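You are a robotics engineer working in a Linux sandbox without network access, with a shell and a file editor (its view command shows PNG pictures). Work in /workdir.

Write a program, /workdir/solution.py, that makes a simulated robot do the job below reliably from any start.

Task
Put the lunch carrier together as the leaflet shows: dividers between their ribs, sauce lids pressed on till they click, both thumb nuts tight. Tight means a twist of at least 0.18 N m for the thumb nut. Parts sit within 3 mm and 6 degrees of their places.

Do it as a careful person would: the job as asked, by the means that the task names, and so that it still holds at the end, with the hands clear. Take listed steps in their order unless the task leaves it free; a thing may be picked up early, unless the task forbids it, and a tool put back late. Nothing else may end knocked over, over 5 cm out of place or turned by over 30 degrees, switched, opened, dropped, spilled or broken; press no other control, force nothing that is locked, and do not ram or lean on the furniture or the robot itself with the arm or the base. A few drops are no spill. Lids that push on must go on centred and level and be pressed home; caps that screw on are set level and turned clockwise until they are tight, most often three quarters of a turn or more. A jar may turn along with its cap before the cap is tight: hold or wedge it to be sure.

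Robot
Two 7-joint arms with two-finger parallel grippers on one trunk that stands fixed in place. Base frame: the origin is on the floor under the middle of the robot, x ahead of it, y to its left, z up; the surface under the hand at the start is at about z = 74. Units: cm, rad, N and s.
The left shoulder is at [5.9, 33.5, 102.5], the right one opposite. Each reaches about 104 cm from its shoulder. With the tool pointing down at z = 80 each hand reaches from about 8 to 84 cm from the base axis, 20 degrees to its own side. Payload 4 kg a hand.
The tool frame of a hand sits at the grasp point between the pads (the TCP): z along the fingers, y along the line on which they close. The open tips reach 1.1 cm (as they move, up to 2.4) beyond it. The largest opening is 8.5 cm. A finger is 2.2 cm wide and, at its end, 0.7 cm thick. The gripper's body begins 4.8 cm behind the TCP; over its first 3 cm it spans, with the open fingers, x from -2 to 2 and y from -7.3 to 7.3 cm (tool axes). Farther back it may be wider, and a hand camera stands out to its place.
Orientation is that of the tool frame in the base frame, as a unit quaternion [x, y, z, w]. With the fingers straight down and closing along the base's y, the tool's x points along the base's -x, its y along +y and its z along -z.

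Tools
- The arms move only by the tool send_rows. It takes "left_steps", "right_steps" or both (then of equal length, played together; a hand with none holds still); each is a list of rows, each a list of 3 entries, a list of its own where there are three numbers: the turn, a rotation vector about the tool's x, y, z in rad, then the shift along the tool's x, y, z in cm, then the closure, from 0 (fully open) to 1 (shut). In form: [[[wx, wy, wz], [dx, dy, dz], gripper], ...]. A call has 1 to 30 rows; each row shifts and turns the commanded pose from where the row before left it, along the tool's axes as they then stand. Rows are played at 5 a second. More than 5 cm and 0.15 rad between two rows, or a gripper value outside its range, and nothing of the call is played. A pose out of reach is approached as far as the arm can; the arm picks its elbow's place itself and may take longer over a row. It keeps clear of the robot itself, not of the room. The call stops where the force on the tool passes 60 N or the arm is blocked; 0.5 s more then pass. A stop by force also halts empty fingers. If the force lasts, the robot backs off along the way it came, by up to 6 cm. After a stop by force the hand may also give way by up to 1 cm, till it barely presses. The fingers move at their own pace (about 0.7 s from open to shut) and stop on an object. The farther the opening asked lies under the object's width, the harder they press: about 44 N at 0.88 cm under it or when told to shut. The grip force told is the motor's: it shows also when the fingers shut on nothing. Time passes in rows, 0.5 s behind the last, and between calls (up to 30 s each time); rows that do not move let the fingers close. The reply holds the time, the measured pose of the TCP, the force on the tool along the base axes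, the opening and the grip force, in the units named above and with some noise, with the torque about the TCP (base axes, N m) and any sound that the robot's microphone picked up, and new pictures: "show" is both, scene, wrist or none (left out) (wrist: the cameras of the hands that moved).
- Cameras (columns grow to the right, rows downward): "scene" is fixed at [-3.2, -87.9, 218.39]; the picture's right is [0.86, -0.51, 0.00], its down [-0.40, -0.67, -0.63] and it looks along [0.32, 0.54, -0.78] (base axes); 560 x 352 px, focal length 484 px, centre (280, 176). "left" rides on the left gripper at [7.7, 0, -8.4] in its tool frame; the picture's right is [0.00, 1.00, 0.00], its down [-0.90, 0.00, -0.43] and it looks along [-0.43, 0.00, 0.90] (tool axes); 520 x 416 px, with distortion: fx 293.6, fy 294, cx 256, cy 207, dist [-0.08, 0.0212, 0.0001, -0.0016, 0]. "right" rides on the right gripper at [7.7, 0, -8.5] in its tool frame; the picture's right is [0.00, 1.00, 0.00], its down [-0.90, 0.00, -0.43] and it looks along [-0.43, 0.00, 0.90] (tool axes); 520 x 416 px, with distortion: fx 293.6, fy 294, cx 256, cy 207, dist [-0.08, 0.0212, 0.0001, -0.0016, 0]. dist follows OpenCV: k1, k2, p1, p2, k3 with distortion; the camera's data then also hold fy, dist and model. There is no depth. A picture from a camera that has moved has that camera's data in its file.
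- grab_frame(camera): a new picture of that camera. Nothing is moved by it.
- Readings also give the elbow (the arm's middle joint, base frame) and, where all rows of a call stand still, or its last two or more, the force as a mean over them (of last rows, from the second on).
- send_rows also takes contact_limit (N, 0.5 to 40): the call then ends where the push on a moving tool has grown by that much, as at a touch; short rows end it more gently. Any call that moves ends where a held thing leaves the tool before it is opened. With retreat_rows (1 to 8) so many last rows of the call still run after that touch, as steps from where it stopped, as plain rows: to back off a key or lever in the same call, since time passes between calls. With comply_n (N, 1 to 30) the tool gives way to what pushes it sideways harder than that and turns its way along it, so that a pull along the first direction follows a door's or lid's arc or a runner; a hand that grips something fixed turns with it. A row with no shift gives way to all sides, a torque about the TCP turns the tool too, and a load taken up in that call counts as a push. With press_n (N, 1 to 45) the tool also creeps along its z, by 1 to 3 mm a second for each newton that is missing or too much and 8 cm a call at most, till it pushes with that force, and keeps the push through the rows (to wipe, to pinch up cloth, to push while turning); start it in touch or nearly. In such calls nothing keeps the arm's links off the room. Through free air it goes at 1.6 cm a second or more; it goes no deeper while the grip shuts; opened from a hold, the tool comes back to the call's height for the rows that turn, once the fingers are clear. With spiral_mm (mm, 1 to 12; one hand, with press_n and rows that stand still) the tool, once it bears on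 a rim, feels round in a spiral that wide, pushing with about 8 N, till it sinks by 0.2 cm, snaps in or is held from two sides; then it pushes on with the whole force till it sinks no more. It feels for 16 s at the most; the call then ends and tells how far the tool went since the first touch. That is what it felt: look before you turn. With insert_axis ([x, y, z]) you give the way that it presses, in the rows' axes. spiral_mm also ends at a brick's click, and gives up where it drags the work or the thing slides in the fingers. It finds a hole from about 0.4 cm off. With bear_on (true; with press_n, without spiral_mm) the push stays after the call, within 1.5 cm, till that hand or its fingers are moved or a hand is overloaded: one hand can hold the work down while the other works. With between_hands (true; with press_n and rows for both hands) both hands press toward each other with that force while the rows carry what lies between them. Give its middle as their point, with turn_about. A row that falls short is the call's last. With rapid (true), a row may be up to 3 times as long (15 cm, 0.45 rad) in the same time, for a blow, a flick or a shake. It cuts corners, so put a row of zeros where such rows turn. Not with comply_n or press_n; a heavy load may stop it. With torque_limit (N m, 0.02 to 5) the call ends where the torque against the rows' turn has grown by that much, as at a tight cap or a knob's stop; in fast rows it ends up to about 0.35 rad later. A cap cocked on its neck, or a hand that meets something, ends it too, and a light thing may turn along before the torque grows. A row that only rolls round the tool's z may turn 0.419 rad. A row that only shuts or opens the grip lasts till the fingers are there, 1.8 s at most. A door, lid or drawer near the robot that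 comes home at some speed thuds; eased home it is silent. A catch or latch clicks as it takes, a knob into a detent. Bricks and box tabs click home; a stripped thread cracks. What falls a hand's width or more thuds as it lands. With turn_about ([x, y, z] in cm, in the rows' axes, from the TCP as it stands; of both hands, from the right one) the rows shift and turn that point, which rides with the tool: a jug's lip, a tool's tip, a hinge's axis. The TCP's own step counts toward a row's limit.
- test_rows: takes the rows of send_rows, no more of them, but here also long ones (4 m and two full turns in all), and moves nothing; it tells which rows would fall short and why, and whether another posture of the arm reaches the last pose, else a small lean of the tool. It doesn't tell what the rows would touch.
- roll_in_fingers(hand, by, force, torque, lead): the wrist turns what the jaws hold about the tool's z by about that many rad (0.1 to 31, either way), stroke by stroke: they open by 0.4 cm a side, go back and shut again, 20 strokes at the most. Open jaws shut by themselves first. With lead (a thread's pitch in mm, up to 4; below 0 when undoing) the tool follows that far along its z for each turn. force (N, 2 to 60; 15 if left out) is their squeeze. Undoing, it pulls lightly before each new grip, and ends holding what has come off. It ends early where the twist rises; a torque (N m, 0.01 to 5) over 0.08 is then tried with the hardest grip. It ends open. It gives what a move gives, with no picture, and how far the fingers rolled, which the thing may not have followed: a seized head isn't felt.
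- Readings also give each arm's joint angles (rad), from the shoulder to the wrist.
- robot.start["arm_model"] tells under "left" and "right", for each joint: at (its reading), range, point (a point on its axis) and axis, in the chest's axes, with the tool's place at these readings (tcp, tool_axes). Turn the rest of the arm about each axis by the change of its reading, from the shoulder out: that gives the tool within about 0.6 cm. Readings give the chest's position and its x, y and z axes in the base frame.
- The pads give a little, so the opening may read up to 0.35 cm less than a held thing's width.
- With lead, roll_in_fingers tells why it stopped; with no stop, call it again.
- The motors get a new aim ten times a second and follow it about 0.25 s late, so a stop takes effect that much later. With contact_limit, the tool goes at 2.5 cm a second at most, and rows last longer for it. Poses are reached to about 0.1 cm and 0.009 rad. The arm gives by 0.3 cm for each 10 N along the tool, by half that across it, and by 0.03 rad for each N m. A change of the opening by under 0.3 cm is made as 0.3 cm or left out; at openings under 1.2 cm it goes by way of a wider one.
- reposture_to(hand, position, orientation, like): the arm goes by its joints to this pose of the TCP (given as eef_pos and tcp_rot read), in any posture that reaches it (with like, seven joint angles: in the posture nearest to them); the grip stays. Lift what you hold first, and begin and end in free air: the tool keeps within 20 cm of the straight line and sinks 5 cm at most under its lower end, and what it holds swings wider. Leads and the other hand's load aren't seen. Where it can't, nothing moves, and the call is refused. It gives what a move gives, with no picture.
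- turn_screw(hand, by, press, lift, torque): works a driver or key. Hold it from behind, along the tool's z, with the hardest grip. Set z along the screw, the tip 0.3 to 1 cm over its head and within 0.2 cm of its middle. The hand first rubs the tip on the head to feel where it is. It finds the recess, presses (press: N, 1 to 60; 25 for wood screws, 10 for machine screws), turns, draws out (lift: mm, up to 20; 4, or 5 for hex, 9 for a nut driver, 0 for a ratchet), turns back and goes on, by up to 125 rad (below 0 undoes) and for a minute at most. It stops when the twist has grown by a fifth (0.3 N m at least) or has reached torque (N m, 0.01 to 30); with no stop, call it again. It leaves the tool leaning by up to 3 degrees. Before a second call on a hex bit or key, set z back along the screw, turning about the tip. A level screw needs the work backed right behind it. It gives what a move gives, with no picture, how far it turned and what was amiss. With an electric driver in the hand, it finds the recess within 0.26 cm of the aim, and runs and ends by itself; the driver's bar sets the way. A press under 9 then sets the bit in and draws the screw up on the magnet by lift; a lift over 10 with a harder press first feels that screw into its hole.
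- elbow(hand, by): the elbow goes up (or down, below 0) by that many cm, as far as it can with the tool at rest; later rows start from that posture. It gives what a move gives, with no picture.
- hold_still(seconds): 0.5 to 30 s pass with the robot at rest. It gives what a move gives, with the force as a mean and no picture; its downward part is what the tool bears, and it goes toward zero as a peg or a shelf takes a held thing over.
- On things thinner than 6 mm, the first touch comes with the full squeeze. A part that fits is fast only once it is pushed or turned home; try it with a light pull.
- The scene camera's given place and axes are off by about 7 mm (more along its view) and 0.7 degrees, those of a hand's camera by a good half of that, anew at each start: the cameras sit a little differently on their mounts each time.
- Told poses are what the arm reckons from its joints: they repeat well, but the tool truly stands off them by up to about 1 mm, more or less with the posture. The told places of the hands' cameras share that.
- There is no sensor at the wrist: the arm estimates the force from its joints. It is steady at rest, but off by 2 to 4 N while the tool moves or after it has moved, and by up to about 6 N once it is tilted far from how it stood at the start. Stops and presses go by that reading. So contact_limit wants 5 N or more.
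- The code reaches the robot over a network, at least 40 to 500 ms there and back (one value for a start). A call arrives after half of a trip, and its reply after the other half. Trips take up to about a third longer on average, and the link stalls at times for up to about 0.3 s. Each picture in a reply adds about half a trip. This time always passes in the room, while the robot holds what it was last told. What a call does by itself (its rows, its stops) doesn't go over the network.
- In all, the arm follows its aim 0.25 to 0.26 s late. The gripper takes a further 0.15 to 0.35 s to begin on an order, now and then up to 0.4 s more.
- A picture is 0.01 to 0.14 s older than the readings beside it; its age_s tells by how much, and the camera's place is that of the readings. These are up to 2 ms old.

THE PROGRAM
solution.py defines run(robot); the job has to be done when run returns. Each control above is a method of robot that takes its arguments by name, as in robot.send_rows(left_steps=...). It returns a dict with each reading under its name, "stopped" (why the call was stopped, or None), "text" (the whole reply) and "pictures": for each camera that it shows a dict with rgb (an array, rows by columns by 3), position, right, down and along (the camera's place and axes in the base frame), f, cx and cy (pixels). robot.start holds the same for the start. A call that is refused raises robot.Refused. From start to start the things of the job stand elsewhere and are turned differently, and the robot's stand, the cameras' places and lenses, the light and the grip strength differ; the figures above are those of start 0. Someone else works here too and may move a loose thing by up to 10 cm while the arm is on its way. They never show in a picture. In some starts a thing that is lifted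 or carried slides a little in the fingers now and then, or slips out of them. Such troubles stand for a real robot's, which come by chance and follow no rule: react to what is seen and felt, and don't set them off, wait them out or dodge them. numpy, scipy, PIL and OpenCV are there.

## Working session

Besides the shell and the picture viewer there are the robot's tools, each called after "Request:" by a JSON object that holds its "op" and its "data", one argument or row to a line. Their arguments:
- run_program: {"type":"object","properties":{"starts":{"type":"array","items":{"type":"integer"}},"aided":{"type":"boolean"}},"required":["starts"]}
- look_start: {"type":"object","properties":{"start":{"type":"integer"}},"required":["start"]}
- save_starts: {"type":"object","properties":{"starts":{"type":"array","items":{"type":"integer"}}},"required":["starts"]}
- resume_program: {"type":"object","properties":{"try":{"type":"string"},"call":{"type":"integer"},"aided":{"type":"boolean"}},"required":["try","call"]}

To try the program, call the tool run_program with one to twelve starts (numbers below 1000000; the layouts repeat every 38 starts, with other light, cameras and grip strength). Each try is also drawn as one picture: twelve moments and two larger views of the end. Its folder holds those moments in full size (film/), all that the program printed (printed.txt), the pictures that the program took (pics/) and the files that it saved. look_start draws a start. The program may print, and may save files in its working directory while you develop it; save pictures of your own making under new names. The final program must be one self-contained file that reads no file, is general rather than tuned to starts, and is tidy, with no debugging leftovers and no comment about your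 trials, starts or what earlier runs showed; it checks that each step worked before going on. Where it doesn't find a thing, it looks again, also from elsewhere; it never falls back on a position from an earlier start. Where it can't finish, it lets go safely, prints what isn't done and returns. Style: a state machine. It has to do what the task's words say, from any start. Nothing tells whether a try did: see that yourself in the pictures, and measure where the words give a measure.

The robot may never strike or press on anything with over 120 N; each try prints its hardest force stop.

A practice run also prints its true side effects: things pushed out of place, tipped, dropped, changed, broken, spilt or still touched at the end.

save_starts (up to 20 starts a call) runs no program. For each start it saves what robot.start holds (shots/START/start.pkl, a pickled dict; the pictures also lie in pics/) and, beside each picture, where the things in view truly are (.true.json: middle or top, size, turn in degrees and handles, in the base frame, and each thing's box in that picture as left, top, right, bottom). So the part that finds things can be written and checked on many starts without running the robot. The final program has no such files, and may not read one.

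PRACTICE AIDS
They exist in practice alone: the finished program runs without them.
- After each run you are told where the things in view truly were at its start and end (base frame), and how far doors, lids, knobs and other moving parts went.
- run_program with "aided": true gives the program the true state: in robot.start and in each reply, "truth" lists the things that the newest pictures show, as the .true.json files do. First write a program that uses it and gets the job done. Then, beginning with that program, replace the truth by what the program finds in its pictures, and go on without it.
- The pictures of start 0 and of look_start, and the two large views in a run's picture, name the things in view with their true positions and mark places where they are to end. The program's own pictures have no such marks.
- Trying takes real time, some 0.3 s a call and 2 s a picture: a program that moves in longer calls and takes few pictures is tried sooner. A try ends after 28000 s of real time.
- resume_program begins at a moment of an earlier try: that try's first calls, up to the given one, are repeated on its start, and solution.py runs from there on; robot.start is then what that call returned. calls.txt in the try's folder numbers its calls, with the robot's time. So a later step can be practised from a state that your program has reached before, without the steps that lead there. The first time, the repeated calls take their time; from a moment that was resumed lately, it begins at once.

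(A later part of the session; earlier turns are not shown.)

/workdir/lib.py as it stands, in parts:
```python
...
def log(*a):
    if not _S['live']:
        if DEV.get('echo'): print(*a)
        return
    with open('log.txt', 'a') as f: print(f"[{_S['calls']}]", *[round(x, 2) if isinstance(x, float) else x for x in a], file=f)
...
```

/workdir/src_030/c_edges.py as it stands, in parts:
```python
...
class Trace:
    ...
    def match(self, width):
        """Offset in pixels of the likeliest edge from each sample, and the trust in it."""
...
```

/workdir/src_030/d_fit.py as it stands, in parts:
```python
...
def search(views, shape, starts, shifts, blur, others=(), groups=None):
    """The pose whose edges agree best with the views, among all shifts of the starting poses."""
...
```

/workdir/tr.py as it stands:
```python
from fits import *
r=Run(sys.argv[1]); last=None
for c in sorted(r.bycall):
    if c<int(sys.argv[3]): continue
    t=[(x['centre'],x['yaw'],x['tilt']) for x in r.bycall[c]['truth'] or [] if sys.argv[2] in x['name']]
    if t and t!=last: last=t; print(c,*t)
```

```bash
cd /workdir; cat lg.sh; W=170 ./lg.sh 030_start179 20 70
```

```text
#!/bin/bash
# lg.sh RUN from to [regex-exclude]
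awk -v a=${2:-0} -v b=${3:-99999} '{n=substr($1,2)+0; if(n>=a&&n<=b)print}' runs/$1*/log.txt | grep -vE "CHECKPOINT|     sup |STATE (fetch|grasp|release|choose|lower|carry|check)|mount${4:+|$4}" | cut -c1-${W:-170}
[30]     candidates frame ['0.51 64.28,-0.57,74.07 yaw 2.7 tilt 0.2', '0.18 70.99,32.56,74.12 yaw 132.9 tilt 0.2', '0.14 60.04,-23.22,73.93 yaw -3.4 tilt 0.4']
[30]     candidates frame ['0.18 70.97,32.54,74.14 yaw 132.9 tilt 0.2', '0.17 74.34,-22.50,75.06 yaw 94.4 tilt 0.3', '0.14 60.23,-22.45,75.13 yaw -3.6 tilt 0.3']
[30]     candidates pot ['0.71 50.27,41.84,74.71 yaw 89.6 tilt 0.6', '0.67 70.97,34.12,74.78 yaw 132.5 tilt 0.6', '0.65 70.31,19.39,74.81 yaw 132.7 tilt 0.3', '0.14 73.55
[30]     candidates pot ['0.71 50.27,41.84,74.71 yaw 89.6 tilt 0.6', '0.67 70.98,34.12,74.78 yaw 132.5 tilt 0.6', '0.65 70.31,19.39,74.81 yaw 132.7 tilt 0.3', '0.13 74.22
[30]     candidates lid ['0.52 60.16,-22.41,74.49 yaw 3.0 tilt 2.4', '0.51 74.02,-37.03,74.42 yaw -3.0 tilt 0.6', '0.49 74.13,-22.41,74.41 yaw 0.0 tilt 2.2', '0.33 70.28,
[30]     candidates lid ['0.52 60.16,-22.41,74.49 yaw 3.0 tilt 2.4', '0.51 74.01,-37.03,74.41 yaw 3.0 tilt 0.6', '0.49 74.13,-22.41,74.41 yaw 0.0 tilt 2.2', '0.14 70.01,1
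[30]     candidates frame ['0.72 64.33,-0.53,74.05 yaw 2.9 tilt 0.2', '0.17 71.03,32.61,74.04 yaw 133.0 tilt 0.4', '0.14 60.02,-23.13,74.16 yaw -3.4 tilt 0.8']
[30]     candidates frame ['0.17 71.02,32.59,74.06 yaw 133.1 tilt 0.4', '0.15 74.26,-22.49,75.17 yaw 95.1 tilt 0.4', '0.13 60.20,-22.55,75.69 yaw 4.2 tilt 1.2']
[30]     candidates pot ['0.74 70.96,34.14,74.79 yaw 132.9 tilt 0.2', '0.73 50.27,41.77,74.71 yaw 89.8 tilt 0.6', '0.72 70.40,19.40,74.79 yaw 132.9 tilt 0.5', '0.15 73.53
[30]     candidates pot ['0.74 70.96,34.14,74.79 yaw 132.9 tilt 0.2', '0.73 50.27,41.77,74.71 yaw 89.8 tilt 0.6', '0.72 70.40,19.40,74.79 yaw 132.9 tilt 0.5', '0.10 73.02
[30]     candidates lid ['0.68 60.18,-22.36,74.70 yaw 0.0 tilt 0.3', '0.65 74.00,-22.40,74.70 yaw -3.0 tilt 0.8', '0.59 73.92,-36.90,74.72 yaw -3.0 tilt 0.5', '0.30 70.11
[30]     candidates lid ['0.68 60.17,-22.37,74.70 yaw 3.0 tilt 0.4', '0.65 74.00,-22.40,74.70 yaw -0.0 tilt 0.7', '0.59 73.91,-36.90,74.72 yaw -3.0 tilt 0.6', '0.17 70.02
[30]     candidates bar ['0.56 50.17,-23.79,74.70 yaw 89.5 tilt 0.5', '0.21 82.56,-16.97,74.23 yaw 83.2 tilt 4.5', '0.18 83.05,-13.18,74.23 yaw 83.0 tilt 0.1']
[30]     candidates bar ['0.55 50.17,-23.79,74.69 yaw 89.5 tilt 0.5', '0.21 82.55,-16.97,74.24 yaw 83.1 tilt 4.5', '0.18 83.06,-13.09,74.25 yaw 83.0 tilt 0.1']
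[30]     candidates divider ['0.51 63.32,-36.89,74.62 yaw 89.7 tilt 1.8', '0.44 57.92,-36.79,74.77 yaw 89.8 tilt 0.0']
[30]     candidates divider ['0.50 63.33,-36.89,74.62 yaw 89.7 tilt 1.8', '0.44 57.92,-36.78,74.79 yaw 89.9 tilt 0.0']
[30]     candidates cup ['0.68 57.70,23.38,74.66 yaw -0.0 tilt 1.3', '0.64 56.44,15.85,74.88 yaw 3.0 tilt 2.9', '0.45 49.77,16.40,75.23 yaw -4.9 tilt 20.7', '0.32 49.73,2
[30]     candidates cup ['0.69 57.71,23.39,74.67 yaw -3.0 tilt 1.0', '0.64 56.45,15.86,74.89 yaw -3.0 tilt 2.5', '0.35 49.91,16.37,75.50 yaw -1.9 tilt 21.1', '0.32 49.72,
[30]     candidates cap ['0.62 49.94,16.49,74.66 yaw -3.0 tilt 0.0', '0.60 50.21,23.71,74.70 yaw -3.0 tilt 0.0']
[30]     candidates cap ['0.62 49.94,16.49,74.66 yaw -3.0 tilt 0.0', '0.59 50.21,23.71,74.71 yaw -3.0 tilt 0.0']
[30]     candidates nut ['0.71 50.91,-42.07,74.54 yaw 2.8 tilt 8.5', '0.65 50.88,-36.41,74.47 yaw 0.0 tilt 0.0', '0.41 50.00,-30.53,73.15 yaw 3.0 tilt 0.0', '0.36 76.31,-
[30]     candidates nut ['0.72 50.90,-42.06,74.54 yaw -3.1 tilt 8.6', '0.69 50.95,-36.27,74.53 yaw -3.2 tilt 7.9', '0.38 49.98,-30.48,73.26 yaw 0.0 tilt 3.0', '0.15 75.92
[30] site 54.00,-3.00,74.00 yaw -45.0 tilt 0.0 ['frame 64.33,-0.53,74.05 yaw 2.9 tilt 0.2', 'red pot 70.96,34.14,74.79 yaw 132.9 tilt 0.2', 'white pot 50.27,41.77,74.71 y
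[30] ==  frame right 4.26 -6.60,0.00,18.28 yaw -90.0 tilt 0.0 to 54.00,-3.00,74.00 yaw -45.0 tilt 0.0
[32]   refit frame 64.33,-0.49,74.02 yaw 3.4 tilt 0.2 moved [ 0.    0.04 -0.03] sup 0.56 201 [0.04 0.02 0.06]
[34]   refit frame 64.33,-0.50,74.03 yaw 3.3 tilt 0.1 moved [-0.   -0.01  0.  ] sup 0.55 411 [0.02 0.02 0.03]
[34]   refit frame 64.32,-0.52,74.02 yaw 3.3 tilt 0.0 moved [-0.01 -0.02 -0.  ] sup 0.53 411 [0.01 0.01 0.04]
[36]   last look [-0.01  0.03 -0.02] 0.57 194
[38]   at grasp [0.03 0.01 0.03] gap 0.79 35.7
[40]   held frame [ 0.02 -0.23  0.08] [ 0.89  0.25 -0.06] 0.79
[42] SETBACK it has moved in the fingers
[42] STATE recover frame 130.9
[46] SETBACK it has moved in the fingers
[46] STATE recover frame 139.6
[50] SETBACK it has moved in the fingers
[50] STATE recover frame 148.7
[54] SETBACK it has moved in the fingers
[54] STATE recover frame 157.3
[58] SETBACK it has moved in the fingers
[58] STATE recover frame 165.7
[62] SETBACK it has moved in the fingers
[62] STATE recover frame 174.2
[66] SETBACK it has moved in the fingers
[66] STATE recover frame 182.6
[70] SETBACK it has moved in the fingers
[70] STATE give_up frame 190.9
```

```bash
cd /workdir; export OMP_NUM_THREADS=1; sed -n 34,75p runs/030_start179/moves.txt | cut -c1-220; python tr.py 030_start179 frame 36; cat runs/030_start179/printed.txt
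```

```text
[34] send_rows right 1 {'show': 'wrist'} [57.68, -0.93, 98.33] F [1.2, 0.9, -0.6] T [-0.07, 0.35, -0.01] gap 8.52 0.0  | 
[35] send_rows right 1 {} [57.72, -0.88, 96.9] F [0.7, 0.5, 0.4] T [0.1, 0.27, -0.14] gap 3.05 0.1  | 
[36] send_rows right 1 {'show': 'wrist'} [57.72, -0.89, 96.89] F [0.8, 0.6, 0.4] T [0.08, 0.29, -0.14] gap 3.05 0.0  | 
[37] send_rows right 9 {'contact_limit': 8} [57.77, -0.9, 92.3] F [0.1, -0.3, -1.0] T [0.12, 0.01, -0.01] gap 3.05 0.0  | 
[38] send_rows right 2 {} [57.76, -0.89, 92.33] F [0.3, -0.4, -0.7] T [0.22, -0.02, -0.02] gap 0.79 35.7  | 
[39] send_rows right 2 {} [57.74, -0.92, 94.58] F [1.8, 2.0, -6.6] T [-0.2, 0.69, 0.01] gap 0.79 36.0  | 
[40] send_rows right 1 {'show': 'wrist'} [57.69, -0.92, 94.57] F [0.9, 1.0, -5.3] T [-0.14, 0.59, -0.01] gap 0.79 35.6  | 
[41] send_rows right 10 {} [49.5, 1.76, 94.74] F [4.0, 0.6, 3.4] T [-0.2, 0.51, -0.01] gap 0.72 35.6  | 
[42] send_rows right 1 {'show': 'wrist'} [49.5, 1.76, 94.74] F [4.0, 0.8, 3.3] T [-0.22, 0.47, -0.03] gap 0.72 35.8  | 
[43] send_rows right 3 {} [49.49, 1.76, 94.74] F [4.0, 0.7, 3.2] T [-0.17, 0.48, -0.03] gap 0.72 35.6  | 
[44] send_rows right 1 {} [49.39, 1.75, 95.85] F [-0.1, 0.8, -7.5] T [0.03, 0.41, -0.03] gap 0.77 36.2  | 
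[45] send_rows right 1 {} [49.47, 1.75, 94.8] F [-2.2, -0.4, -0.9] T [0.14, 0.16, 0.03] gap 0.77 35.7  | 
[46] send_rows right 1 {'show': 'wrist'} [49.45, 1.74, 94.78] F [-2.5, -0.7, 0.6] T [0.15, 0.15, 0.03] gap 0.77 35.3  | 
[47] send_rows right 3 {} [49.45, 1.74, 94.77] F [-2.4, -0.7, 0.5] T [0.12, 0.17, 0.01] gap 0.77 36.0  | 
[48] send_rows right 1 {} [49.45, 1.77, 96.35] F [2.0, -0.1, -8.0] T [0.26, 0.75, -0.02] gap 0.77 35.9  | 
[49] send_rows right 1 {} [49.37, 1.67, 94.73] F [0.8, 0.6, 2.4] T [0.04, 0.45, -0.09] gap 0.77 35.7  | 
[50] send_rows right 1 {'show': 'wrist'} [49.37, 1.69, 94.73] F [1.7, 0.8, 3.0] T [0.04, 0.44, -0.08] gap 0.77 35.6  | 
[51] send_rows right 3 {} [49.37, 1.69, 94.73] F [1.7, 0.6, 3.0] T [0.03, 0.43, -0.12] gap 0.77 35.7  | 
[52] send_rows right 1 {} [49.33, 1.66, 95.91] F [-0.3, -0.5, -7.2] T [0.23, 0.34, -0.13] gap 0.77 35.7  | 
[53] send_rows right 1 {} [49.41, 1.78, 94.77] F [-0.4, -0.1, -0.4] T [0.01, 0.33, 0.01] gap 0.77 35.7  | 
[54] send_rows right 1 {'show': 'wrist'} [49.38, 1.79, 94.76] F [-0.9, -0.3, 1.2] T [0.07, 0.26, 0.03] gap 0.77 36.2  | 
[55] send_rows right 3 {} [49.38, 1.79, 94.75] F [-0.8, -0.1, 1.4] T [0.07, 0.3, 0.01] gap 0.77 35.0  | 
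[56] send_rows right 1 {} [49.38, 1.76, 95.94] F [0.6, 1.6, -5.9] T [0.02, 0.5, -0.02] gap 0.77 36.1  | 
[57] send_rows right 1 {} [49.4, 1.81, 94.83] F [-0.8, 0.5, -0.1] T [0.1, 0.21, -0.08] gap 0.77 36.3  | 
[58] send_rows right 1 {'show': 'wrist'} [49.37, 1.81, 94.81] F [-1.5, 0.6, 0.9] T [0.08, 0.21, -0.07] gap 0.77 36.1  | 
[59] send_rows right 3 {} [49.38, 1.8, 94.81] F [-1.6, 0.5, 0.9] T [0.09, 0.21, -0.07] gap 0.77 36.0  | 
[60] send_rows right 1 {} [49.39, 1.73, 95.97] F [1.1, 1.4, -7.2] T [-0.01, 0.68, 0.02] gap 0.77 35.7  | 
[61] send_rows right 1 {} [49.41, 1.84, 94.84] F [-2.0, 0.6, 0.4] T [0.08, 0.14, 0.02] gap 0.77 35.9  | 
[62] send_rows right 1 {'show': 'wrist'} [49.37, 1.8, 94.82] F [-2.3, 0.5, 1.4] T [0.1, 0.14, 0.01] gap 0.77 35.8  | 
[63] send_rows right 3 {} [49.37, 1.79, 94.81] F [-2.3, 0.4, 1.5] T [0.09, 0.18, -0.01] gap 0.77 35.7  | 
[64] send_rows right 1 {} [49.38, 1.76, 96.02] F [-0.1, 1.4, -6.3] T [-0.02, 0.41, -0.02] gap 0.77 35.5  | 
[65] send_rows right 1 {} [49.34, 1.84, 94.82] F [-1.2, 0.2, -0.1] T [0.13, 0.28, -0.04] gap 0.77 35.5  | 
[66] send_rows right 1 {'show': 'wrist'} [49.32, 1.83, 94.81] F [-1.6, 0.4, 1.2] T [0.13, 0.3, -0.03] gap 0.77 35.5  | 
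[67] send_rows right 3 {} [49.33, 1.82, 94.8] F [-1.6, 0.4, 1.1] T [0.1, 0.31, -0.03] gap 0.77 35.6  | 
[68] send_rows right 1 {} [49.3, 1.77, 96.02] F [0.4, 0.6, -4.5] T [0.07, 0.37, -0.08] gap 0.77 36.1  | 
[69] send_rows right 1 {} [49.47, 1.71, 94.78] F [-1.3, -0.1, 0.0] T [0.08, 0.13, 0.06] gap 0.77 35.8  | 
[70] send_rows right 1 {'show': 'wrist'} [49.44, 1.74, 94.76] F [-2.0, -0.3, 2.2] T [0.06, 0.1, 0.05] gap 0.77 35.7  | 
[71] send_rows right 30 {'contact_limit': 7} [49.43, 1.68, 94.73] F [-0.3, 1.0, -2.5] T [-0.08, 0.36, -0.05] gap 0.72 35.8 stopped in row 4 (right hand): the force on the tool changed by as much as was asked; the command
[72] send_rows right 2 {} [49.48, 1.76, 94.66] F [2.1, 0.9, 0.8] T [-0.14, 0.38, 0.01] gap 2.81 0.1  | 
[73] send_rows right 6 {} [49.45, 1.73, 100.68] F [1.8, -0.1, -2.7] T [0.05, 0.41, 0.03] gap 2.81 0.0  | 
[74] send_rows left 1 {} [40.01, 46.08, 105.98] F [1.4, -0.5, 1.2] T [-0.03, 0.18, -0.01] gap 8.52 0.1  | 
[75] send_rows right 19 {} [40.04, -46.06, 105.82] F [1.5, 3.2, -2.4] T [-0.58, 0.38, 0.04] gap 2.81 0.0  | 
36 ([64.3, -0.5, 83.8], 3.0, 0)
40 ([64.2, -0.6, 86.0], 3.0, 1)
42 ([55.1, -1.8, 83.8], -32.0, 0)
46 ([55.0, -1.9, 83.9], -32.0, 1)
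50 ([54.9, -1.9, 83.8], -33.0, 0)
58 ([54.8, -1.9, 83.9], -33.0, 1)
62 ([54.8, -1.9, 83.9], -32.0, 1)
66 ([54.8, -1.9, 83.9], -33.0, 1)
70 ([54.9, -1.9, 83.9], -33.0, 1)
Setback with the frame: it has moved in the fingers
Setback with the frame: it has moved in the fingers
Setback with the frame: it has moved in the fingers
Setback with the frame: it has moved in the fingers
Setback with the frame: it has moved in the fingers
Setback with the frame: it has moved in the fingers
Setback with the frame: it has moved in the fingers
Setback with the frame: it has moved in the fingers
Not done: blue pot, divider, lid, white pot, divider, lid, red pot, yellow cup, orange cup, yellow cap, orange cap, lid, bar, nut, nut, tightening the nuts
```

```bash
cd /workdir; export OMP_NUM_THREADS=1; cat fits.py; CROP=520 COLS=2 ALL=1 python fits.py 030_start179 40:raw 42:raw 46:raw 50:raw
```

```text
from dbg import *
import sys,glob,os,json
def rd(f):
    out=[]
    with open(f,'rb') as h:
        while True:
            try: out.append(pickle.load(h))
            except EOFError: return out
class Run:
    def __init__(s,d):
        s.d=d=sorted(glob.glob(f'/workdir/runs/{d}*'),key=len)[0]; s.meta={}
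        for m in rd(d+'/views.pk'): s.meta[(m['call'],m['hand'])]=m
        s.bycall={k[0]:m for k,m in s.meta.items()}
        s.fits=rd(d+'/fits.pk') if os.path.exists(d+'/fits.pk') else []
        s.files={}
        s.lens={h:json.load(open(f'/workdir/shots/0/pics/000_{h}.json')) for h in HANDS}
    def file(s,call,hand):
        if not s.files:
            fs=sorted((int(os.path.basename(f).split('_')[0]),f) for f in glob.glob(s.d+'/pics/*.png') if 'scene' not in f and not os.path.basename(f).startswith('000'))
            assert len(fs)>=len(s.meta),(len(fs),len(s.meta))
            s.files={k:f[1] for k,f in zip(s.meta,fs)}
        return s.files[(call,hand)]
    def view(s,call,hand=None,camera=None):
        m=s.meta[(call,hand)] if hand else s.bycall[call]
        rgb=cv2.imread(s.file(call,m['hand']))[:,:,::-1].copy()
        if camera is None:
            camera=Camera(dict(s.lens[m['hand']],rgb=rgb)); camera.mount=m['mount'].copy()
        v=View(camera,rgb,m['tool'],m['gap']); v.call=call; v.truth=m['truth']; v.hand=m['hand']; return v
    def unpack(s,f):
        vs=[]
        for c,load in f['views']:
            v=s.view(c); v.load=[(SHAPES[k],P) for k,P in load]; vs.append(v)
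        return vs,SHAPES[f['kind']],f['T'],[(SHAPES[k],P) for k,P in f['others']]
if __name__=='__main__':
    r=Run(sys.argv[1]); ims=[];lab=[]; crop=int(os.environ.get('CROP',0))
    for a in sys.argv[2:]:
        call,_,kind=a.partition(':'); fs=[f for f in r.fits if f['call']==int(call) and kind in f['kind']]
        if not fs or kind=='raw':
            im=cv2.resize(r.view(int(call)).rgb[:,:,::-1],None,fx=1.5,fy=1.5,interpolation=cv2.INTER_CUBIC); ims.append(im); lab.append(a); continue
        for f in fs:
            vs,sh,T,o=r.unpack(f)
            for v in (vs if os.environ.get('ALL') else vs[-1:]):
                im=draw(v,[(sh,T)],3,crop or None,o); ims.append(im if crop else cv2.resize(im,None,fx=.5,fy=.5,interpolation=cv2.INTER_AREA)); lab.append(f"{v.call} {f['kind']}")
    montage(ims,'/workdir/v/m.png',int(os.environ.get('COLS',2)),1,lab)
```

View /workdir/v/m.png

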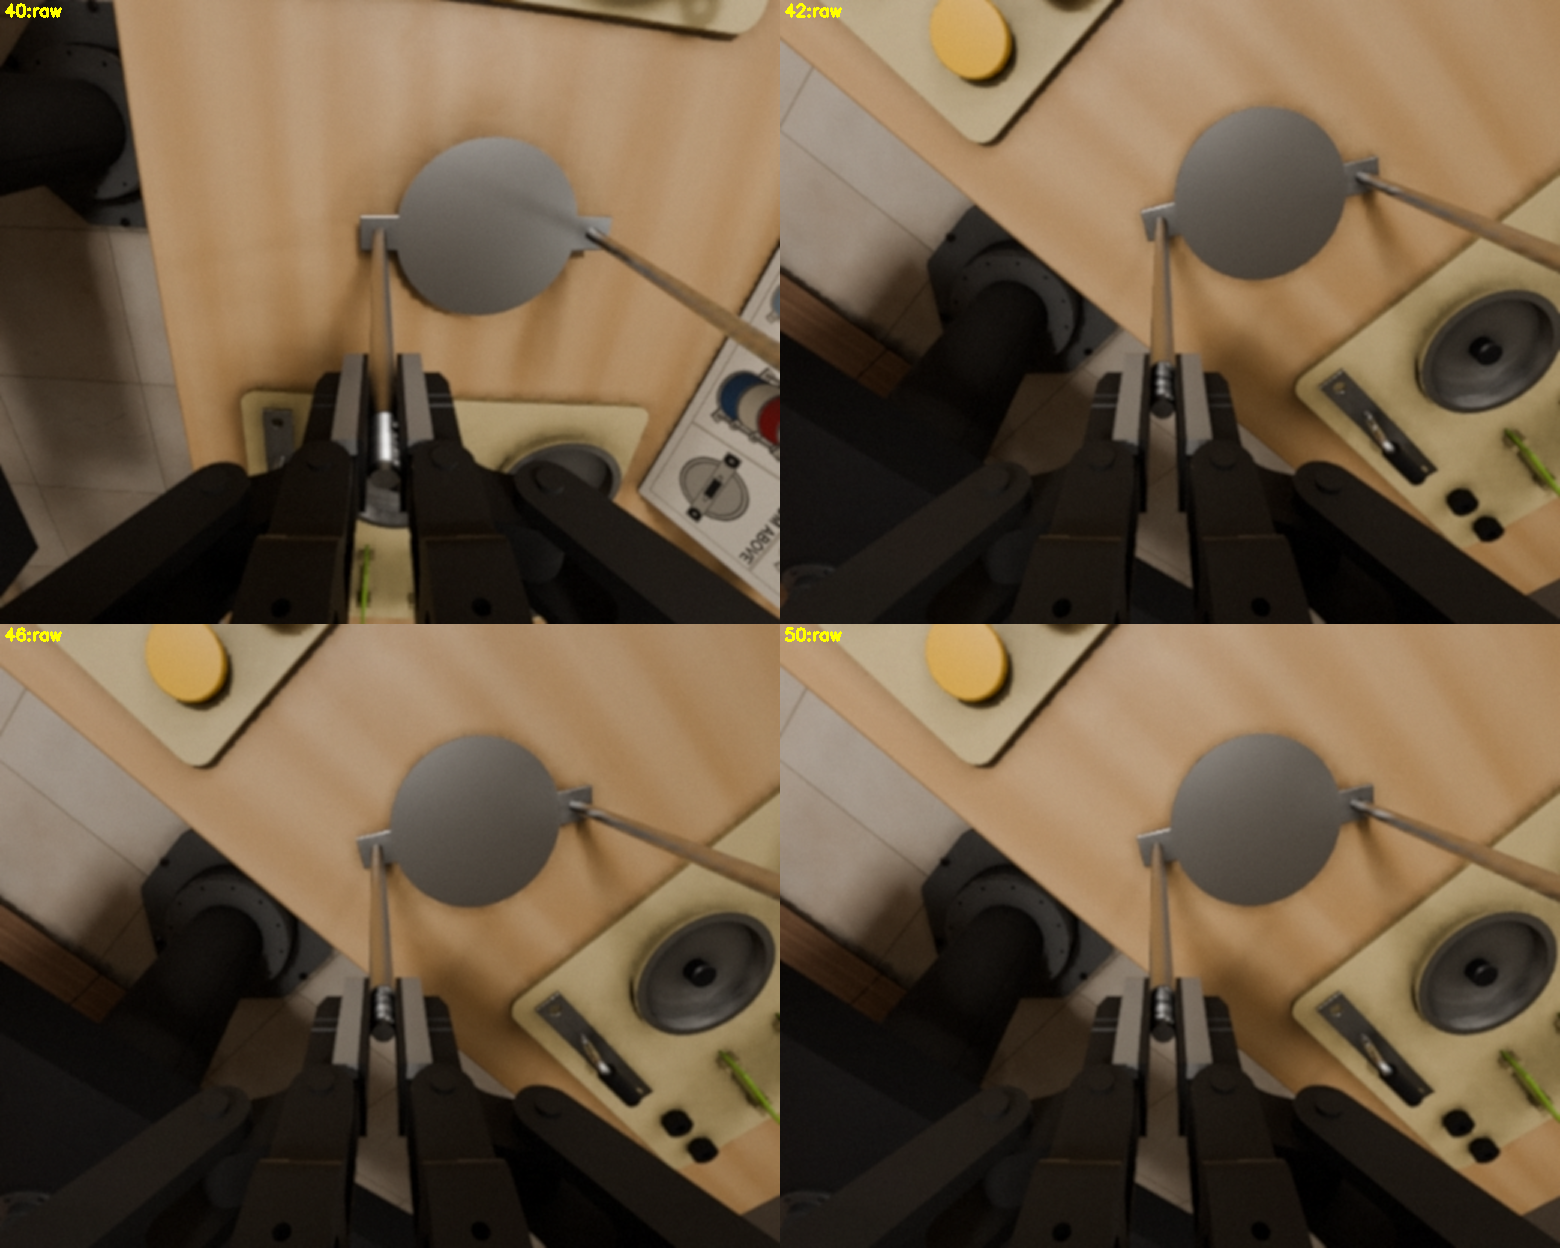

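```bash
cd /workdir; cat > mg.py <<'E'
"""support margins of the checks, by state and kind"""
import sys,glob,re,collections,numpy as np
D=collections.defaultdict(list)
for run in sys.argv[1:]:
    for d in sorted(glob.glob(f'runs/{run}_start*')):
        st=part=None
        for l in open(d+'/log.txt'):
            m=re.match(r'\[(\d+)\] STATE (\w+) (.*) [\d.]+$',l)
            if m: st,part=m[2],m[3].split()[-1]; continue
            c=l.split()[0]
            m=re.search(r'refit (?:\w+ )?(\w+) [-\d].* sup ([\d.]+) (\d+)',l)
            if m: D[st,part,'refit '+m[1]].append((float(m[2]),d[5:]+c))
            m=re.search(r'last look \[.*\] ([\d.]+) (\d+)',l)
            if m and int(m[2])>20: D[st,part,'last'].append((float(m[1]),d[5:]+c))
            m=re.search(r'     sup ([\d.]+) ([\d.]+) (\d+)',l)
            if m and int(m[3])>=15: D[st,part,'held'].append((max(float(m[1]),float(m[2])),d[5:]+c))
for k,v in sorted(D.items(),key=lambda kv:tuple(map(str,kv[0]))):
    v.sort(); print(*k,len(v),'med %.2f'%np.median([x[0] for x in v]),' '.join(f'{a:.2f}@{b.replace("_start",":")}' for a,b in v[:4]))
E
python mg.py 028 029 030; grep -h SETBACK runs/0{28,29,30}_start*/log.txt | cut -d' ' -f3- | cut -c1-60 | sort | uniq -c | sort -rn
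```

```text
carry bar held 72 med 0.54 0.41@030:159[488] 0.42@029:82[478] 0.42@029:94[447] 0.43@028:108[424]
carry bar refit frame 72 med 0.59 0.41@028:78[558] 0.43@029:98[549] 0.44@028:78[556] 0.46@029:82[478]
carry cap held 140 med 0.62 0.38@029:82[370] 0.42@029:85[340] 0.44@028:106[404] 0.44@029:85[371]
carry cap refit cup 140 med 0.50 0.37@030:176[380] 0.39@028:113[368] 0.39@028:90[330] 0.39@030:165[349]
carry cap refit pot 140 med 0.59 0.45@030:164[413] 0.45@030:176[380] 0.48@029:98[465] 0.49@028:112[386]
carry cup held 166 med 0.45 0.28@030:172[302] 0.30@029:82[316] 0.30@029:82[342] 0.31@028:113[262]
carry cup refit pot 148 med 0.60 0.41@029:85[281] 0.48@029:82[342] 0.48@030:164[324] 0.49@029:82[340]
carry divider refit pot 141 med 0.64 0.48@029:94[120] 0.50@028:108[99] 0.50@029:82[117] 0.51@028:79[126]
carry frame held 43 med 0.69 0.28@030:179[58] 0.29@030:179[54] 0.29@030:179[62] 0.30@030:179[46]
carry lid held 210 med 0.58 0.39@030:159[460] 0.42@029:82[263] 0.43@030:159[244] 0.43@030:159[458]
carry lid refit pot 210 med 0.56 0.40@029:82[448] 0.41@028:107[204] 0.43@028:112[167] 0.43@029:94[234]
carry nut held 140 med 0.50 0.31@029:82[540] 0.32@030:159[515] 0.33@030:175[511] 0.36@030:159[517]
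carry nut refit bar 140 med 0.58 0.38@030:159[517] 0.41@029:85[494] 0.42@028:108[451] 0.42@028:112[475]
carry nut refit frame 140 med 0.56 0.40@030:159[515] 0.42@028:108[489] 0.42@028:112[473] 0.42@028:112[475]
carry pot held 216 med 0.68 0.49@029:110[172] 0.50@029:110[174] 0.53@029:82[177] 0.55@029:82[181]
carry pot refit frame 214 med 0.55 0.36@030:164[191] 0.38@028:90[228] 0.38@029:85[250] 0.39@028:90[140]
check bar refit bar 35 med 0.62 0.53@029:82[488] 0.54@028:112[456] 0.56@028:108[436] 0.56@028:78[571]
check bar refit frame 35 med 0.55 0.42@028:108[436] 0.43@029:82[488] 0.43@029:94[457] 0.46@028:112[456]
check cap refit cap 70 med 0.52 0.43@030:164[436] 0.44@029:102[400] 0.44@029:84[401] 0.44@029:91[384]
check cup refit cup 88 med 0.53 0.39@030:164[365] 0.40@030:165[294] 0.42@028:90[276] 0.42@030:176[329]
check divider refit divider 71 med 0.71 0.50@029:82[131] 0.60@028:108[201] 0.60@028:112[153] 0.60@029:82[233]
check frame refit frame 35 med 0.69 0.52@028:108[53] 0.55@030:165[51] 0.56@029:85[78] 0.59@028:86[52]
check lid refit lid 105 med 0.68 0.55@029:82[162] 0.55@029:82[462] 0.56@029:94[159] 0.57@029:82[277]
check nut refit bar 70 med 0.55 0.41@029:85[482] 0.41@030:164[530] 0.44@029:82[566] 0.46@028:112[543]
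check nut refit nut 70 med 0.52 0.41@030:169[520] 0.42@028:76[516] 0.42@029:80[506] 0.42@030:171[490]
check pot refit frame 105 med 0.54 0.41@029:85[266] 0.42@029:85[182] 0.42@030:176[274] 0.43@029:82[198]
check pot refit pot 105 med 0.62 0.49@029:82[302] 0.50@028:113[79] 0.51@029:82[100] 0.51@030:164[120]
fetch bar refit bar 93 med 0.61 0.43@029:82[464] 0.45@028:90[423] 0.45@029:82[466] 0.45@030:159[478]
fetch cap refit cap 197 med 0.53 0.03@028:78[425] 0.38@028:90[305] 0.41@029:82[357] 0.42@028:113[336]
fetch cup refit cup 240 med 0.58 0.41@030:164[53] 0.43@029:82[306] 0.43@030:164[313] 0.43@030:164[34]
fetch divider refit divider 207 med 0.74 0.12@030:175[127] 0.51@028:90[80] 0.58@030:175[125] 0.59@029:94[191]
fetch frame refit frame 98 med 0.68 0.52@029:85[57] 0.53@030:179[34] 0.54@029:85[55] 0.55@029:85[57]
fetch lid refit lid 309 med 0.74 0.09@029:82[434] 0.57@029:94[134] 0.58@029:94[134] 0.59@029:94[132]
fetch nut refit nut 192 med 0.67 0.48@029:82[490] 0.49@028:113[444] 0.51@030:177[458] 0.52@028:86[451]
fetch pot refit pot 282 med 0.70 0.08@029:87[246] 0.55@030:164[95] 0.55@030:164[95] 0.55@030:176[78]
grasp bar held 35 med 0.59 0.44@028:108[420] 0.45@030:159[484] 0.46@029:82[474] 0.49@028:77[429]
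grasp bar last 35 med 0.62 0.38@029:82[470] 0.46@028:77[425] 0.47@028:90[425] 0.48@028:108[416]
grasp cap held 71 med 0.62 0.29@029:82[363] 0.35@029:85[336] 0.36@028:106[399] 0.44@028:109[328]
grasp cap last 72 med 0.57 0.23@028:113[344] 0.25@029:82[359] 0.27@028:76[357] 0.28@028:109[324]
grasp cup held 88 med 0.49 0.40@029:80[284] 0.40@029:82[40] 0.41@029:82[312] 0.42@028:109[280]
grasp cup last 90 med 0.50 0.02@028:106[36] 0.37@029:82[308] 0.39@029:82[334] 0.40@028:109[300]
grasp divider held 1 med 0.73 0.73@030:175[134]
grasp divider last 78 med 0.73 0.47@029:82[108] 0.50@029:85[110] 0.52@028:112[210] 0.53@029:85[189]
grasp frame held 37 med 0.71 0.55@030:179[40] 0.56@029:82[61] 0.57@029:85[67] 0.63@028:107[41]
grasp frame last 37 med 0.71 0.57@030:179[36] 0.58@029:85[63] 0.59@030:165[36] 0.60@029:82[57]
grasp lid held 109 med 0.65 0.49@029:111[281] 0.49@029:82[259] 0.52@030:159[456] 0.53@030:159[240]
grasp lid last 117 med 0.66 0.01@028:109[110] 0.02@029:82[239] 0.02@029:98[208] 0.02@030:164[246]
grasp nut held 71 med 0.52 0.32@028:107[430] 0.37@030:177[466] 0.38@030:175[507] 0.40@028:112[471]
grasp nut last 71 med 0.57 0.47@029:111[552] 0.49@028:106[487] 0.49@030:177[462] 0.50@028:107[465]
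grasp pot held 105 med 0.62 0.54@028:78[83] 0.54@028:79[278] 0.54@030:164[291] 0.56@028:113[61]
grasp pot last 108 med 0.68 0.04@030:159[265] 0.59@029:82[78] 0.60@028:90[59] 0.60@030:164[97]
hand_over divider held 1 med 0.71 0.71@030:175[137]
steady None refit bar 38 med 0.59 0.10@028:78[762] 0.51@028:112[547] 0.53@028:109[526] 0.53@029:81[629]
     19 it slipped out of the fingers
     10 it has moved in the fingers
     10 it has been moved
      6 it does not go in
      3 it is not where it was
      1 the fingers did not close on the nut
      1 the carrier has moved
      1 it cannot be seated as it is held
```

```bash
cd /workdir; cat src/g_plan.py
```

```text
# ---------------------------------------------------------------- grips, seats and ways

class Grip:
    """How a kind of part is held: its width there, the openings before and after, the places
    (x, y, z, yaw) of the finger tips on it and the tool's leans, the preferred ones first.

    The places are given in the frame `basis` of the part, and the tips go `beyond` them.
    """

    def __init__(self, width, opening, release, places, squeeze=0.0, over_floor=False,
                 leans=(0, 5, 10, 15, 22), beyond=0.0, basis=level()):
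        self.width, self.opening, self.release, self.places = width, opening, release, places
        self.squeeze, self.over_floor, self.leans, self.beyond, self.basis = squeeze, over_floor, leans, beyond, basis

    def grasps(self):
        """Poses of the tool in the part's frame, each with a cost."""
        for lean in dict.fromkeys(sign * lean for lean in self.leans for sign in (-1, 1)):
            lift = 1.1 * abs(math.sin(lean * DEG)) * self.over_floor
            for k, (x, y, z, yaw) in enumerate(self.places):
                tips = self.basis @ tool_pose((x, y, z + lift), yaw * DEG, lean * DEG)
                yield tips @ level(z=self.beyond - tip_reach(self.width)), abs(abs(lean) - self.leans[0]) / 4 + 0.3 * k


def on_wall(angle, yaw):
    return (*(5.15 * heading((90 + angle) * DEG))[:2], 3.3, angle + yaw)


ON_ITS_FACE = pose(UP * DIVIDER_TOP / 2, rot(X * 90 * DEG))
GRIPS = dict(
    frame=Grip(0.76, 3.0, 2.8, [(ROD_X, 0, 15.8, 90), (ROD_X, 0, 15.8, -90)]),
    pot=Grip(0.4, 2.6, 1.4, [on_wall(angle, yaw) for angle in (0, 20, -20) for yaw in (0, 180)]),
    divider=Grip(0.29, 1.8, 1.3, [(-1.5, 0, z, 0) for z in (1.4, 1.8, 2.2)]),
    lid=Grip(1.97, 3.8, 2.9, [(0, 0, 0.5, 0)], over_floor=True),
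    cup=Grip(0.7, 1.9, 1.4, [(0, 1.63, 0.8, 0), (0, 1.63, 0.8, 180)], over_floor=True),
    cap=Grip(4.15, 5.8, 4.7, [(0.3, 0, 0.3, 0), (-0.3, 0, 0.3, 0)], squeeze=3.6, over_floor=True),
    bar=Grip(1.52, 3.6, 2.6, [(0, 0, 2.8, 0)]),
    nut=Grip(2.45, 4.4, 3.4, [(0, 0, 0.4, 0)], over_floor=True))

# A part on its side is taken with the tool leaning one way and stood up with it leaning the other way.
# A divider that lies flat is taken by its edges and passed to the other hand.
RIGHTING = (48, 56, 38, 65, 30, 74)
SIDE_GRIPS = dict(
    pot=Grip(0.5, 2.6, 1.8, [on_wall(angle, 0) for angle in (0, 20, -20, 40, -40, 60, -60)], leans=RIGHTING),
    cup=Grip(3.96, 6.0, 5.4, [(0, 0, 1.5, 0)], squeeze=3.4, leans=RIGHTING, beyond=0.6),
    bar=Grip(6.18, 8.2, 8.2, [(0, 0, 1.9, 90)], leans=RIGHTING),
    nut=Grip(2.45, 4.4, 3.6, [(0, 0, 1.1, 0)], leans=RIGHTING, beyond=0.25),
    divider=Grip(DIVIDER_TOP, 4.4, 4.8, [(x, 0, -0.25, 0) for x in (3.2, 4.2, 2.4)], leans=(0, 6, 14),
                 basis=ON_ITS_FACE))

SWING = 50 * DEG


def flip(axis):
    """Half a turn of a divider about its length (X) or in its own plane (UP), which leaves it as it is."""
    return ON_ITS_FACE @ pose(matrix=rot(axis * math.pi)) @ inv(ON_ITS_FACE)


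def turns(kind):
    """The turns about its own axis that leave a part of this kind as it is."""
    return [level(yaw=angle * DEG) for angle in range(0, 360, 15 if kind in ROUND else 180)]


class Seat:
    """Where a part is to be let go: on a base part, or on the table if there is none.

    The part first meets its base `entry` cm higher up.  At a loose seat it is left to drop the rest.
    A part that is screwed on is turned by `swing` to either side.
    """

    def __init__(self, base, offset, entry, cost=0.0, loose=False, swing=0.0):
        self.base, self.offset, self.entry, self.cost, self.loose, self.swing = base, offset, entry, cost, loose, swing

    @property
    def goal(self):
        if self.base is None:
            return self.offset
        height = self.offset[2, 3] + self.entry
        return level(*apply(self.base.T, UP * height) - UP * height, yaw_of(self.base.T)) @ self.offset


def best_end(arm, obstacles, kind, seats, grasp, gap, start, least=0.1):
    """Cost, seat and turn for the best way to have the part at one of the seats with this grasp."""
    best = None
    for seat, turn in itertools.product(seats, turns(kind)):
        T = seat.goal @ turn
        rise = max(seat.entry + 2, TABLE + ROD_TOP + 1.5 - T[2, 3] if seat.base else 0)
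        cost = seat.cost + 0.3 * arm.effort(start, T @ grasp, 100, 1.0)
        tools = [T @ level(yaw=angle) @ grasp for angle in {-seat.swing, 0.0, seat.swing}]
        if tipped(T):
            _, roll, rake = tools[0][2, :3]
            if abs(roll) > 0.45 or rake > -0.3:
                continue
            cost += 10 * abs(roll)
        if (best and cost > best[0]) or not all(map(arm.reaches, [*tools, lifted(T, rise) @ grasp])):
            continue
        tools += [lifted(T, h) @ grasp for h in (0.7, 1.5, 3, 5, 7.5, 10, 13)]
        room = min(obstacles.clearance(tool, gap) for tool in tools)
        cost += 0.5 / min(max(room, 0.1), 2.0) + 30 * max(0.1 - room, 0)
        if room > least and (best is None or cost < best[0]):
            best = cost, seat, turn
    return best


class Task:
    """Taking one part to one of its seats, with the arm and the grasp that suit best."""

    def __init__(self, scene, arms, part, seats):
        self.part, self.seats = part, seats
        self.grip = SIDE_GRIPS[part.kind] if tipped(part.T) and part.kind in SIDE_GRIPS else GRIPS[part.kind]
        self.cost, self.arm, self.grasp = math.inf, None, None
        self.gripped, self.held, self.seat, self.turn, self.misses = None, None, None, None, 0
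        obstacles, lying = scene.obstacles(part), [Seat(None, part.T, 2.0)]
        for (grasp, cost), arm in itertools.product(self.grip.grasps(), arms):
            cost += 0.05 * np.linalg.norm(part.T[:2, 3] - arm.shoulder[:2])
            if cost > self.cost or (part.kind == "nut" and seats[0].base and grasp[2, 2] > -0.999):
                continue
            pick = best_end(arm, obstacles, part.kind, lying, grasp, self.grip.opening, arm.parking)
            if pick:
                tool = part.T @ pick[2] @ grasp
                drop = best_end(arm, obstacles, part.kind, seats, grasp, self.grip.release, tool)
                cost += pick[0] + sum(8 / (1 + np.linalg.norm(tool - T)) for T in part.blocked)
                if drop and cost + drop[0] < self.cost:
                    self.cost, self.arm, self.grasp = cost + drop[0], arm, pick[2] @ grasp

    @property
    def load(self):
        return self.part.shape, self.held

    def tool_at(self, height):
        """The tool's pose when the held part is this high over its seat."""
        return self.seat.goal @ self.turn @ level(z=height) @ inv(self.held)

    def height(self):
        """How high the held part is over its seat."""
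        return (inv(self.seat.goal) @ self.arm.tool @ self.held)[2, 3]


def over_nut(arm, obstacles, nut):
    """The upright pose from which the arm can turn a nut on its rod to both sides."""
    grasp, seat = next(GRIPS["nut"].grasps())[0], Seat(None, nut.T, 0.3, swing=SWING)
    end = best_end(arm, obstacles, "nut", [seat], grasp, GRIPS["nut"].release, arm.tool)
    if end is None:
        raise Setback("the nut cannot be reached")
    return nut.T @ end[2] @ grasp


def brace(arm, obstacles, other_hand, nut):
    """The leaning pose in which the arm can hold a nut with the most room round the hand."""
    best = None
    for yaw, lean in itertools.product(range(0, 360, 15), (-35, -25, 25, 35)):
        tool = tool_pose(nut.T[:3, 3] + UP, yaw * DEG, lean * DEG) @ level(z=1.1 - tip_reach(GRIPS["nut"].width))
        if arm.reaches(tool, 0.5) and arm.reaches(raised(tool, 5)):
            room = min(min(5 * obstacles.clearance(T, 4.0), other_hand.clearance(T, 4.0))
                       for T in (tool, raised(tool, 2.5), raised(tool, 5)))
            merit = min(room, 3.0) - 0.1 * arm.effort(arm.tool, tool, 100, 1.0)
            if room > 0.2 and (best is None or merit > best[0]):
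                best = merit, tool
    if best is None:
        raise Setback("the other hand cannot hold the carrier")
    log("  brace", best[0], desc(best[1] @ pose(matrix=DOWN)))  #dbg
    return best[1]


def hang(tool, load):
    """How far the finger tips or the load reach below the TCP."""
    if load is None:
        return 2.5
    return max(2.5, tool[2, 3] - apply(tool @ load[1], load[0].balls)[:, 2].min())


def flight(arm, obstacles, start, target, load, floor):
    """The two ends of the lowest clear level way from over the start to over the target."""
    lowest = max(start[2, 3], target[2, 3], floor + max(hang(start, load), hang(target, load)))
    for height in np.arange(lowest, lowest + 40):
        A, B = (arm.drawn_in(raised(T, height - T[2, 3])) for T in (start, target))
        way = arm.between(A, B, np.linspace(0, 1, math.ceil(arm.effort(A, B, 1.5, 0.15)) + 2))
        if all(obstacles.clearance(T, max(arm.gap, arm.asked), load) > 1.2 for T in way):
            return A, B
    raise Setback("there is no clear way")


def plumb(arm, T, over):
    """A stop between T and a pose over it that keeps the way upright as long as the arm reaches."""
    heights = [h for h in np.arange(over[2, 3] - T[2, 3], 0, -0.5) if arm.reaches(raised(T, h))]
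    return [raised(T, heights[0])] if heights and apart(T, over) > 0.2 else []


def way(arm, obstacles, start, target, load, floor):
    """The stops on the way to the target: up, across and down."""
    A, B = flight(arm, obstacles, start, target, load, floor)
    stops = [start, *plumb(arm, start, A), A, B, *plumb(arm, target, B)]
    return [T for before, T in zip(stops, stops[1:])
            if min(arm.effort(before, T, 0.3, 0.02), arm.effort(T, target, 0.3, 0.02)) > 1] + [target]


def low_way(scene, arm, part, target, load):
    """The stops for carrying a part to the carrier: low and round other things, and up only beside it."""
    obstacles, carrier, best = scene.obstacles(part), scene.of("frame")[0].T, None
    floor, radius = TABLE + 4, 9.5 + part.shape.box[1, 0]
    if apart(part.T, carrier) > radius:
        for angle in np.arange(-105, 106, 21) * DEG:
            foot = level(*(carrier[:3, 3] + radius * heading(angle))[:2], floor)
            foot = moved(target, foot[:3, 3] - (target @ load[1])[:3, 3])
            if arm.reaches(foot) and arm.reaches(raised(foot, target[2, 3] - foot[2, 3])):
                end = flight(arm, obstacles, arm.tool, foot, load, floor)[1]
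                cost = end[2, 3] + 0.2 * apart(arm.tool, foot)
                if best is None or cost < best[0]:
                    best = cost, end
    if best is None or best[1][2, 3] > target[2, 3] - 3:
        return way(arm, obstacles, arm.tool, target, load, floor)
    return way(arm, obstacles, arm.tool, best[1], load, floor) + way(arm, obstacles, best[1], target, load, floor)


def vantage(scene, arm, part, over, task=None):
    """A pose near the given one from which the camera learns the most about a part."""
    carried = [task.part] if task else []
    obstacles, others = scene.obstacles(*carried), scene.near(part.T, part, *carried)
    gap = max(arm.gap, arm.asked)

    def knowledge(tool):
        spot = Viewpoint(arm.camera, tool, gap, [(task.part.shape, tool @ task.held)] if task else [])
        J = Trace(spot, part.shape, part.T, others).motion(part.T[:3, 3] + UP * part.shape.box[1, 2])
        return J.T @ J

    known, best = knowledge(over) + np.diag([1, 1, 100, 1e4, 1e4, 10]), None
    clear = max(0.0, TABLE + ROD_TOP + 1.5 + hang(over, task and task.load) - over[2, 3]) * part.built
    for x, y, z in itertools.product((-6, -3, 0, 3, 6), (-8, -4, 0, 4, 8), (0.5, 3.5)):
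        tool = arm.drawn_in(raised(over, clear + z) @ level(x, y))
        if arm.reaches(tool) and obstacles.clearance(tool, gap, task and task.load) > 1.2:
            doubt = np.diag(np.linalg.inv(known + knowledge(tool)))
            cost = (doubt @ (1, 1, 0.3, 0, 0, 40 * (part.kind not in ROUND))) * (1 + math.hypot(x, y) / 30)
            if best is None or cost < best[0]:
                best = cost, tool
    return best[1] if best else arm.drawn_in(raised(over, clear + 3))
```

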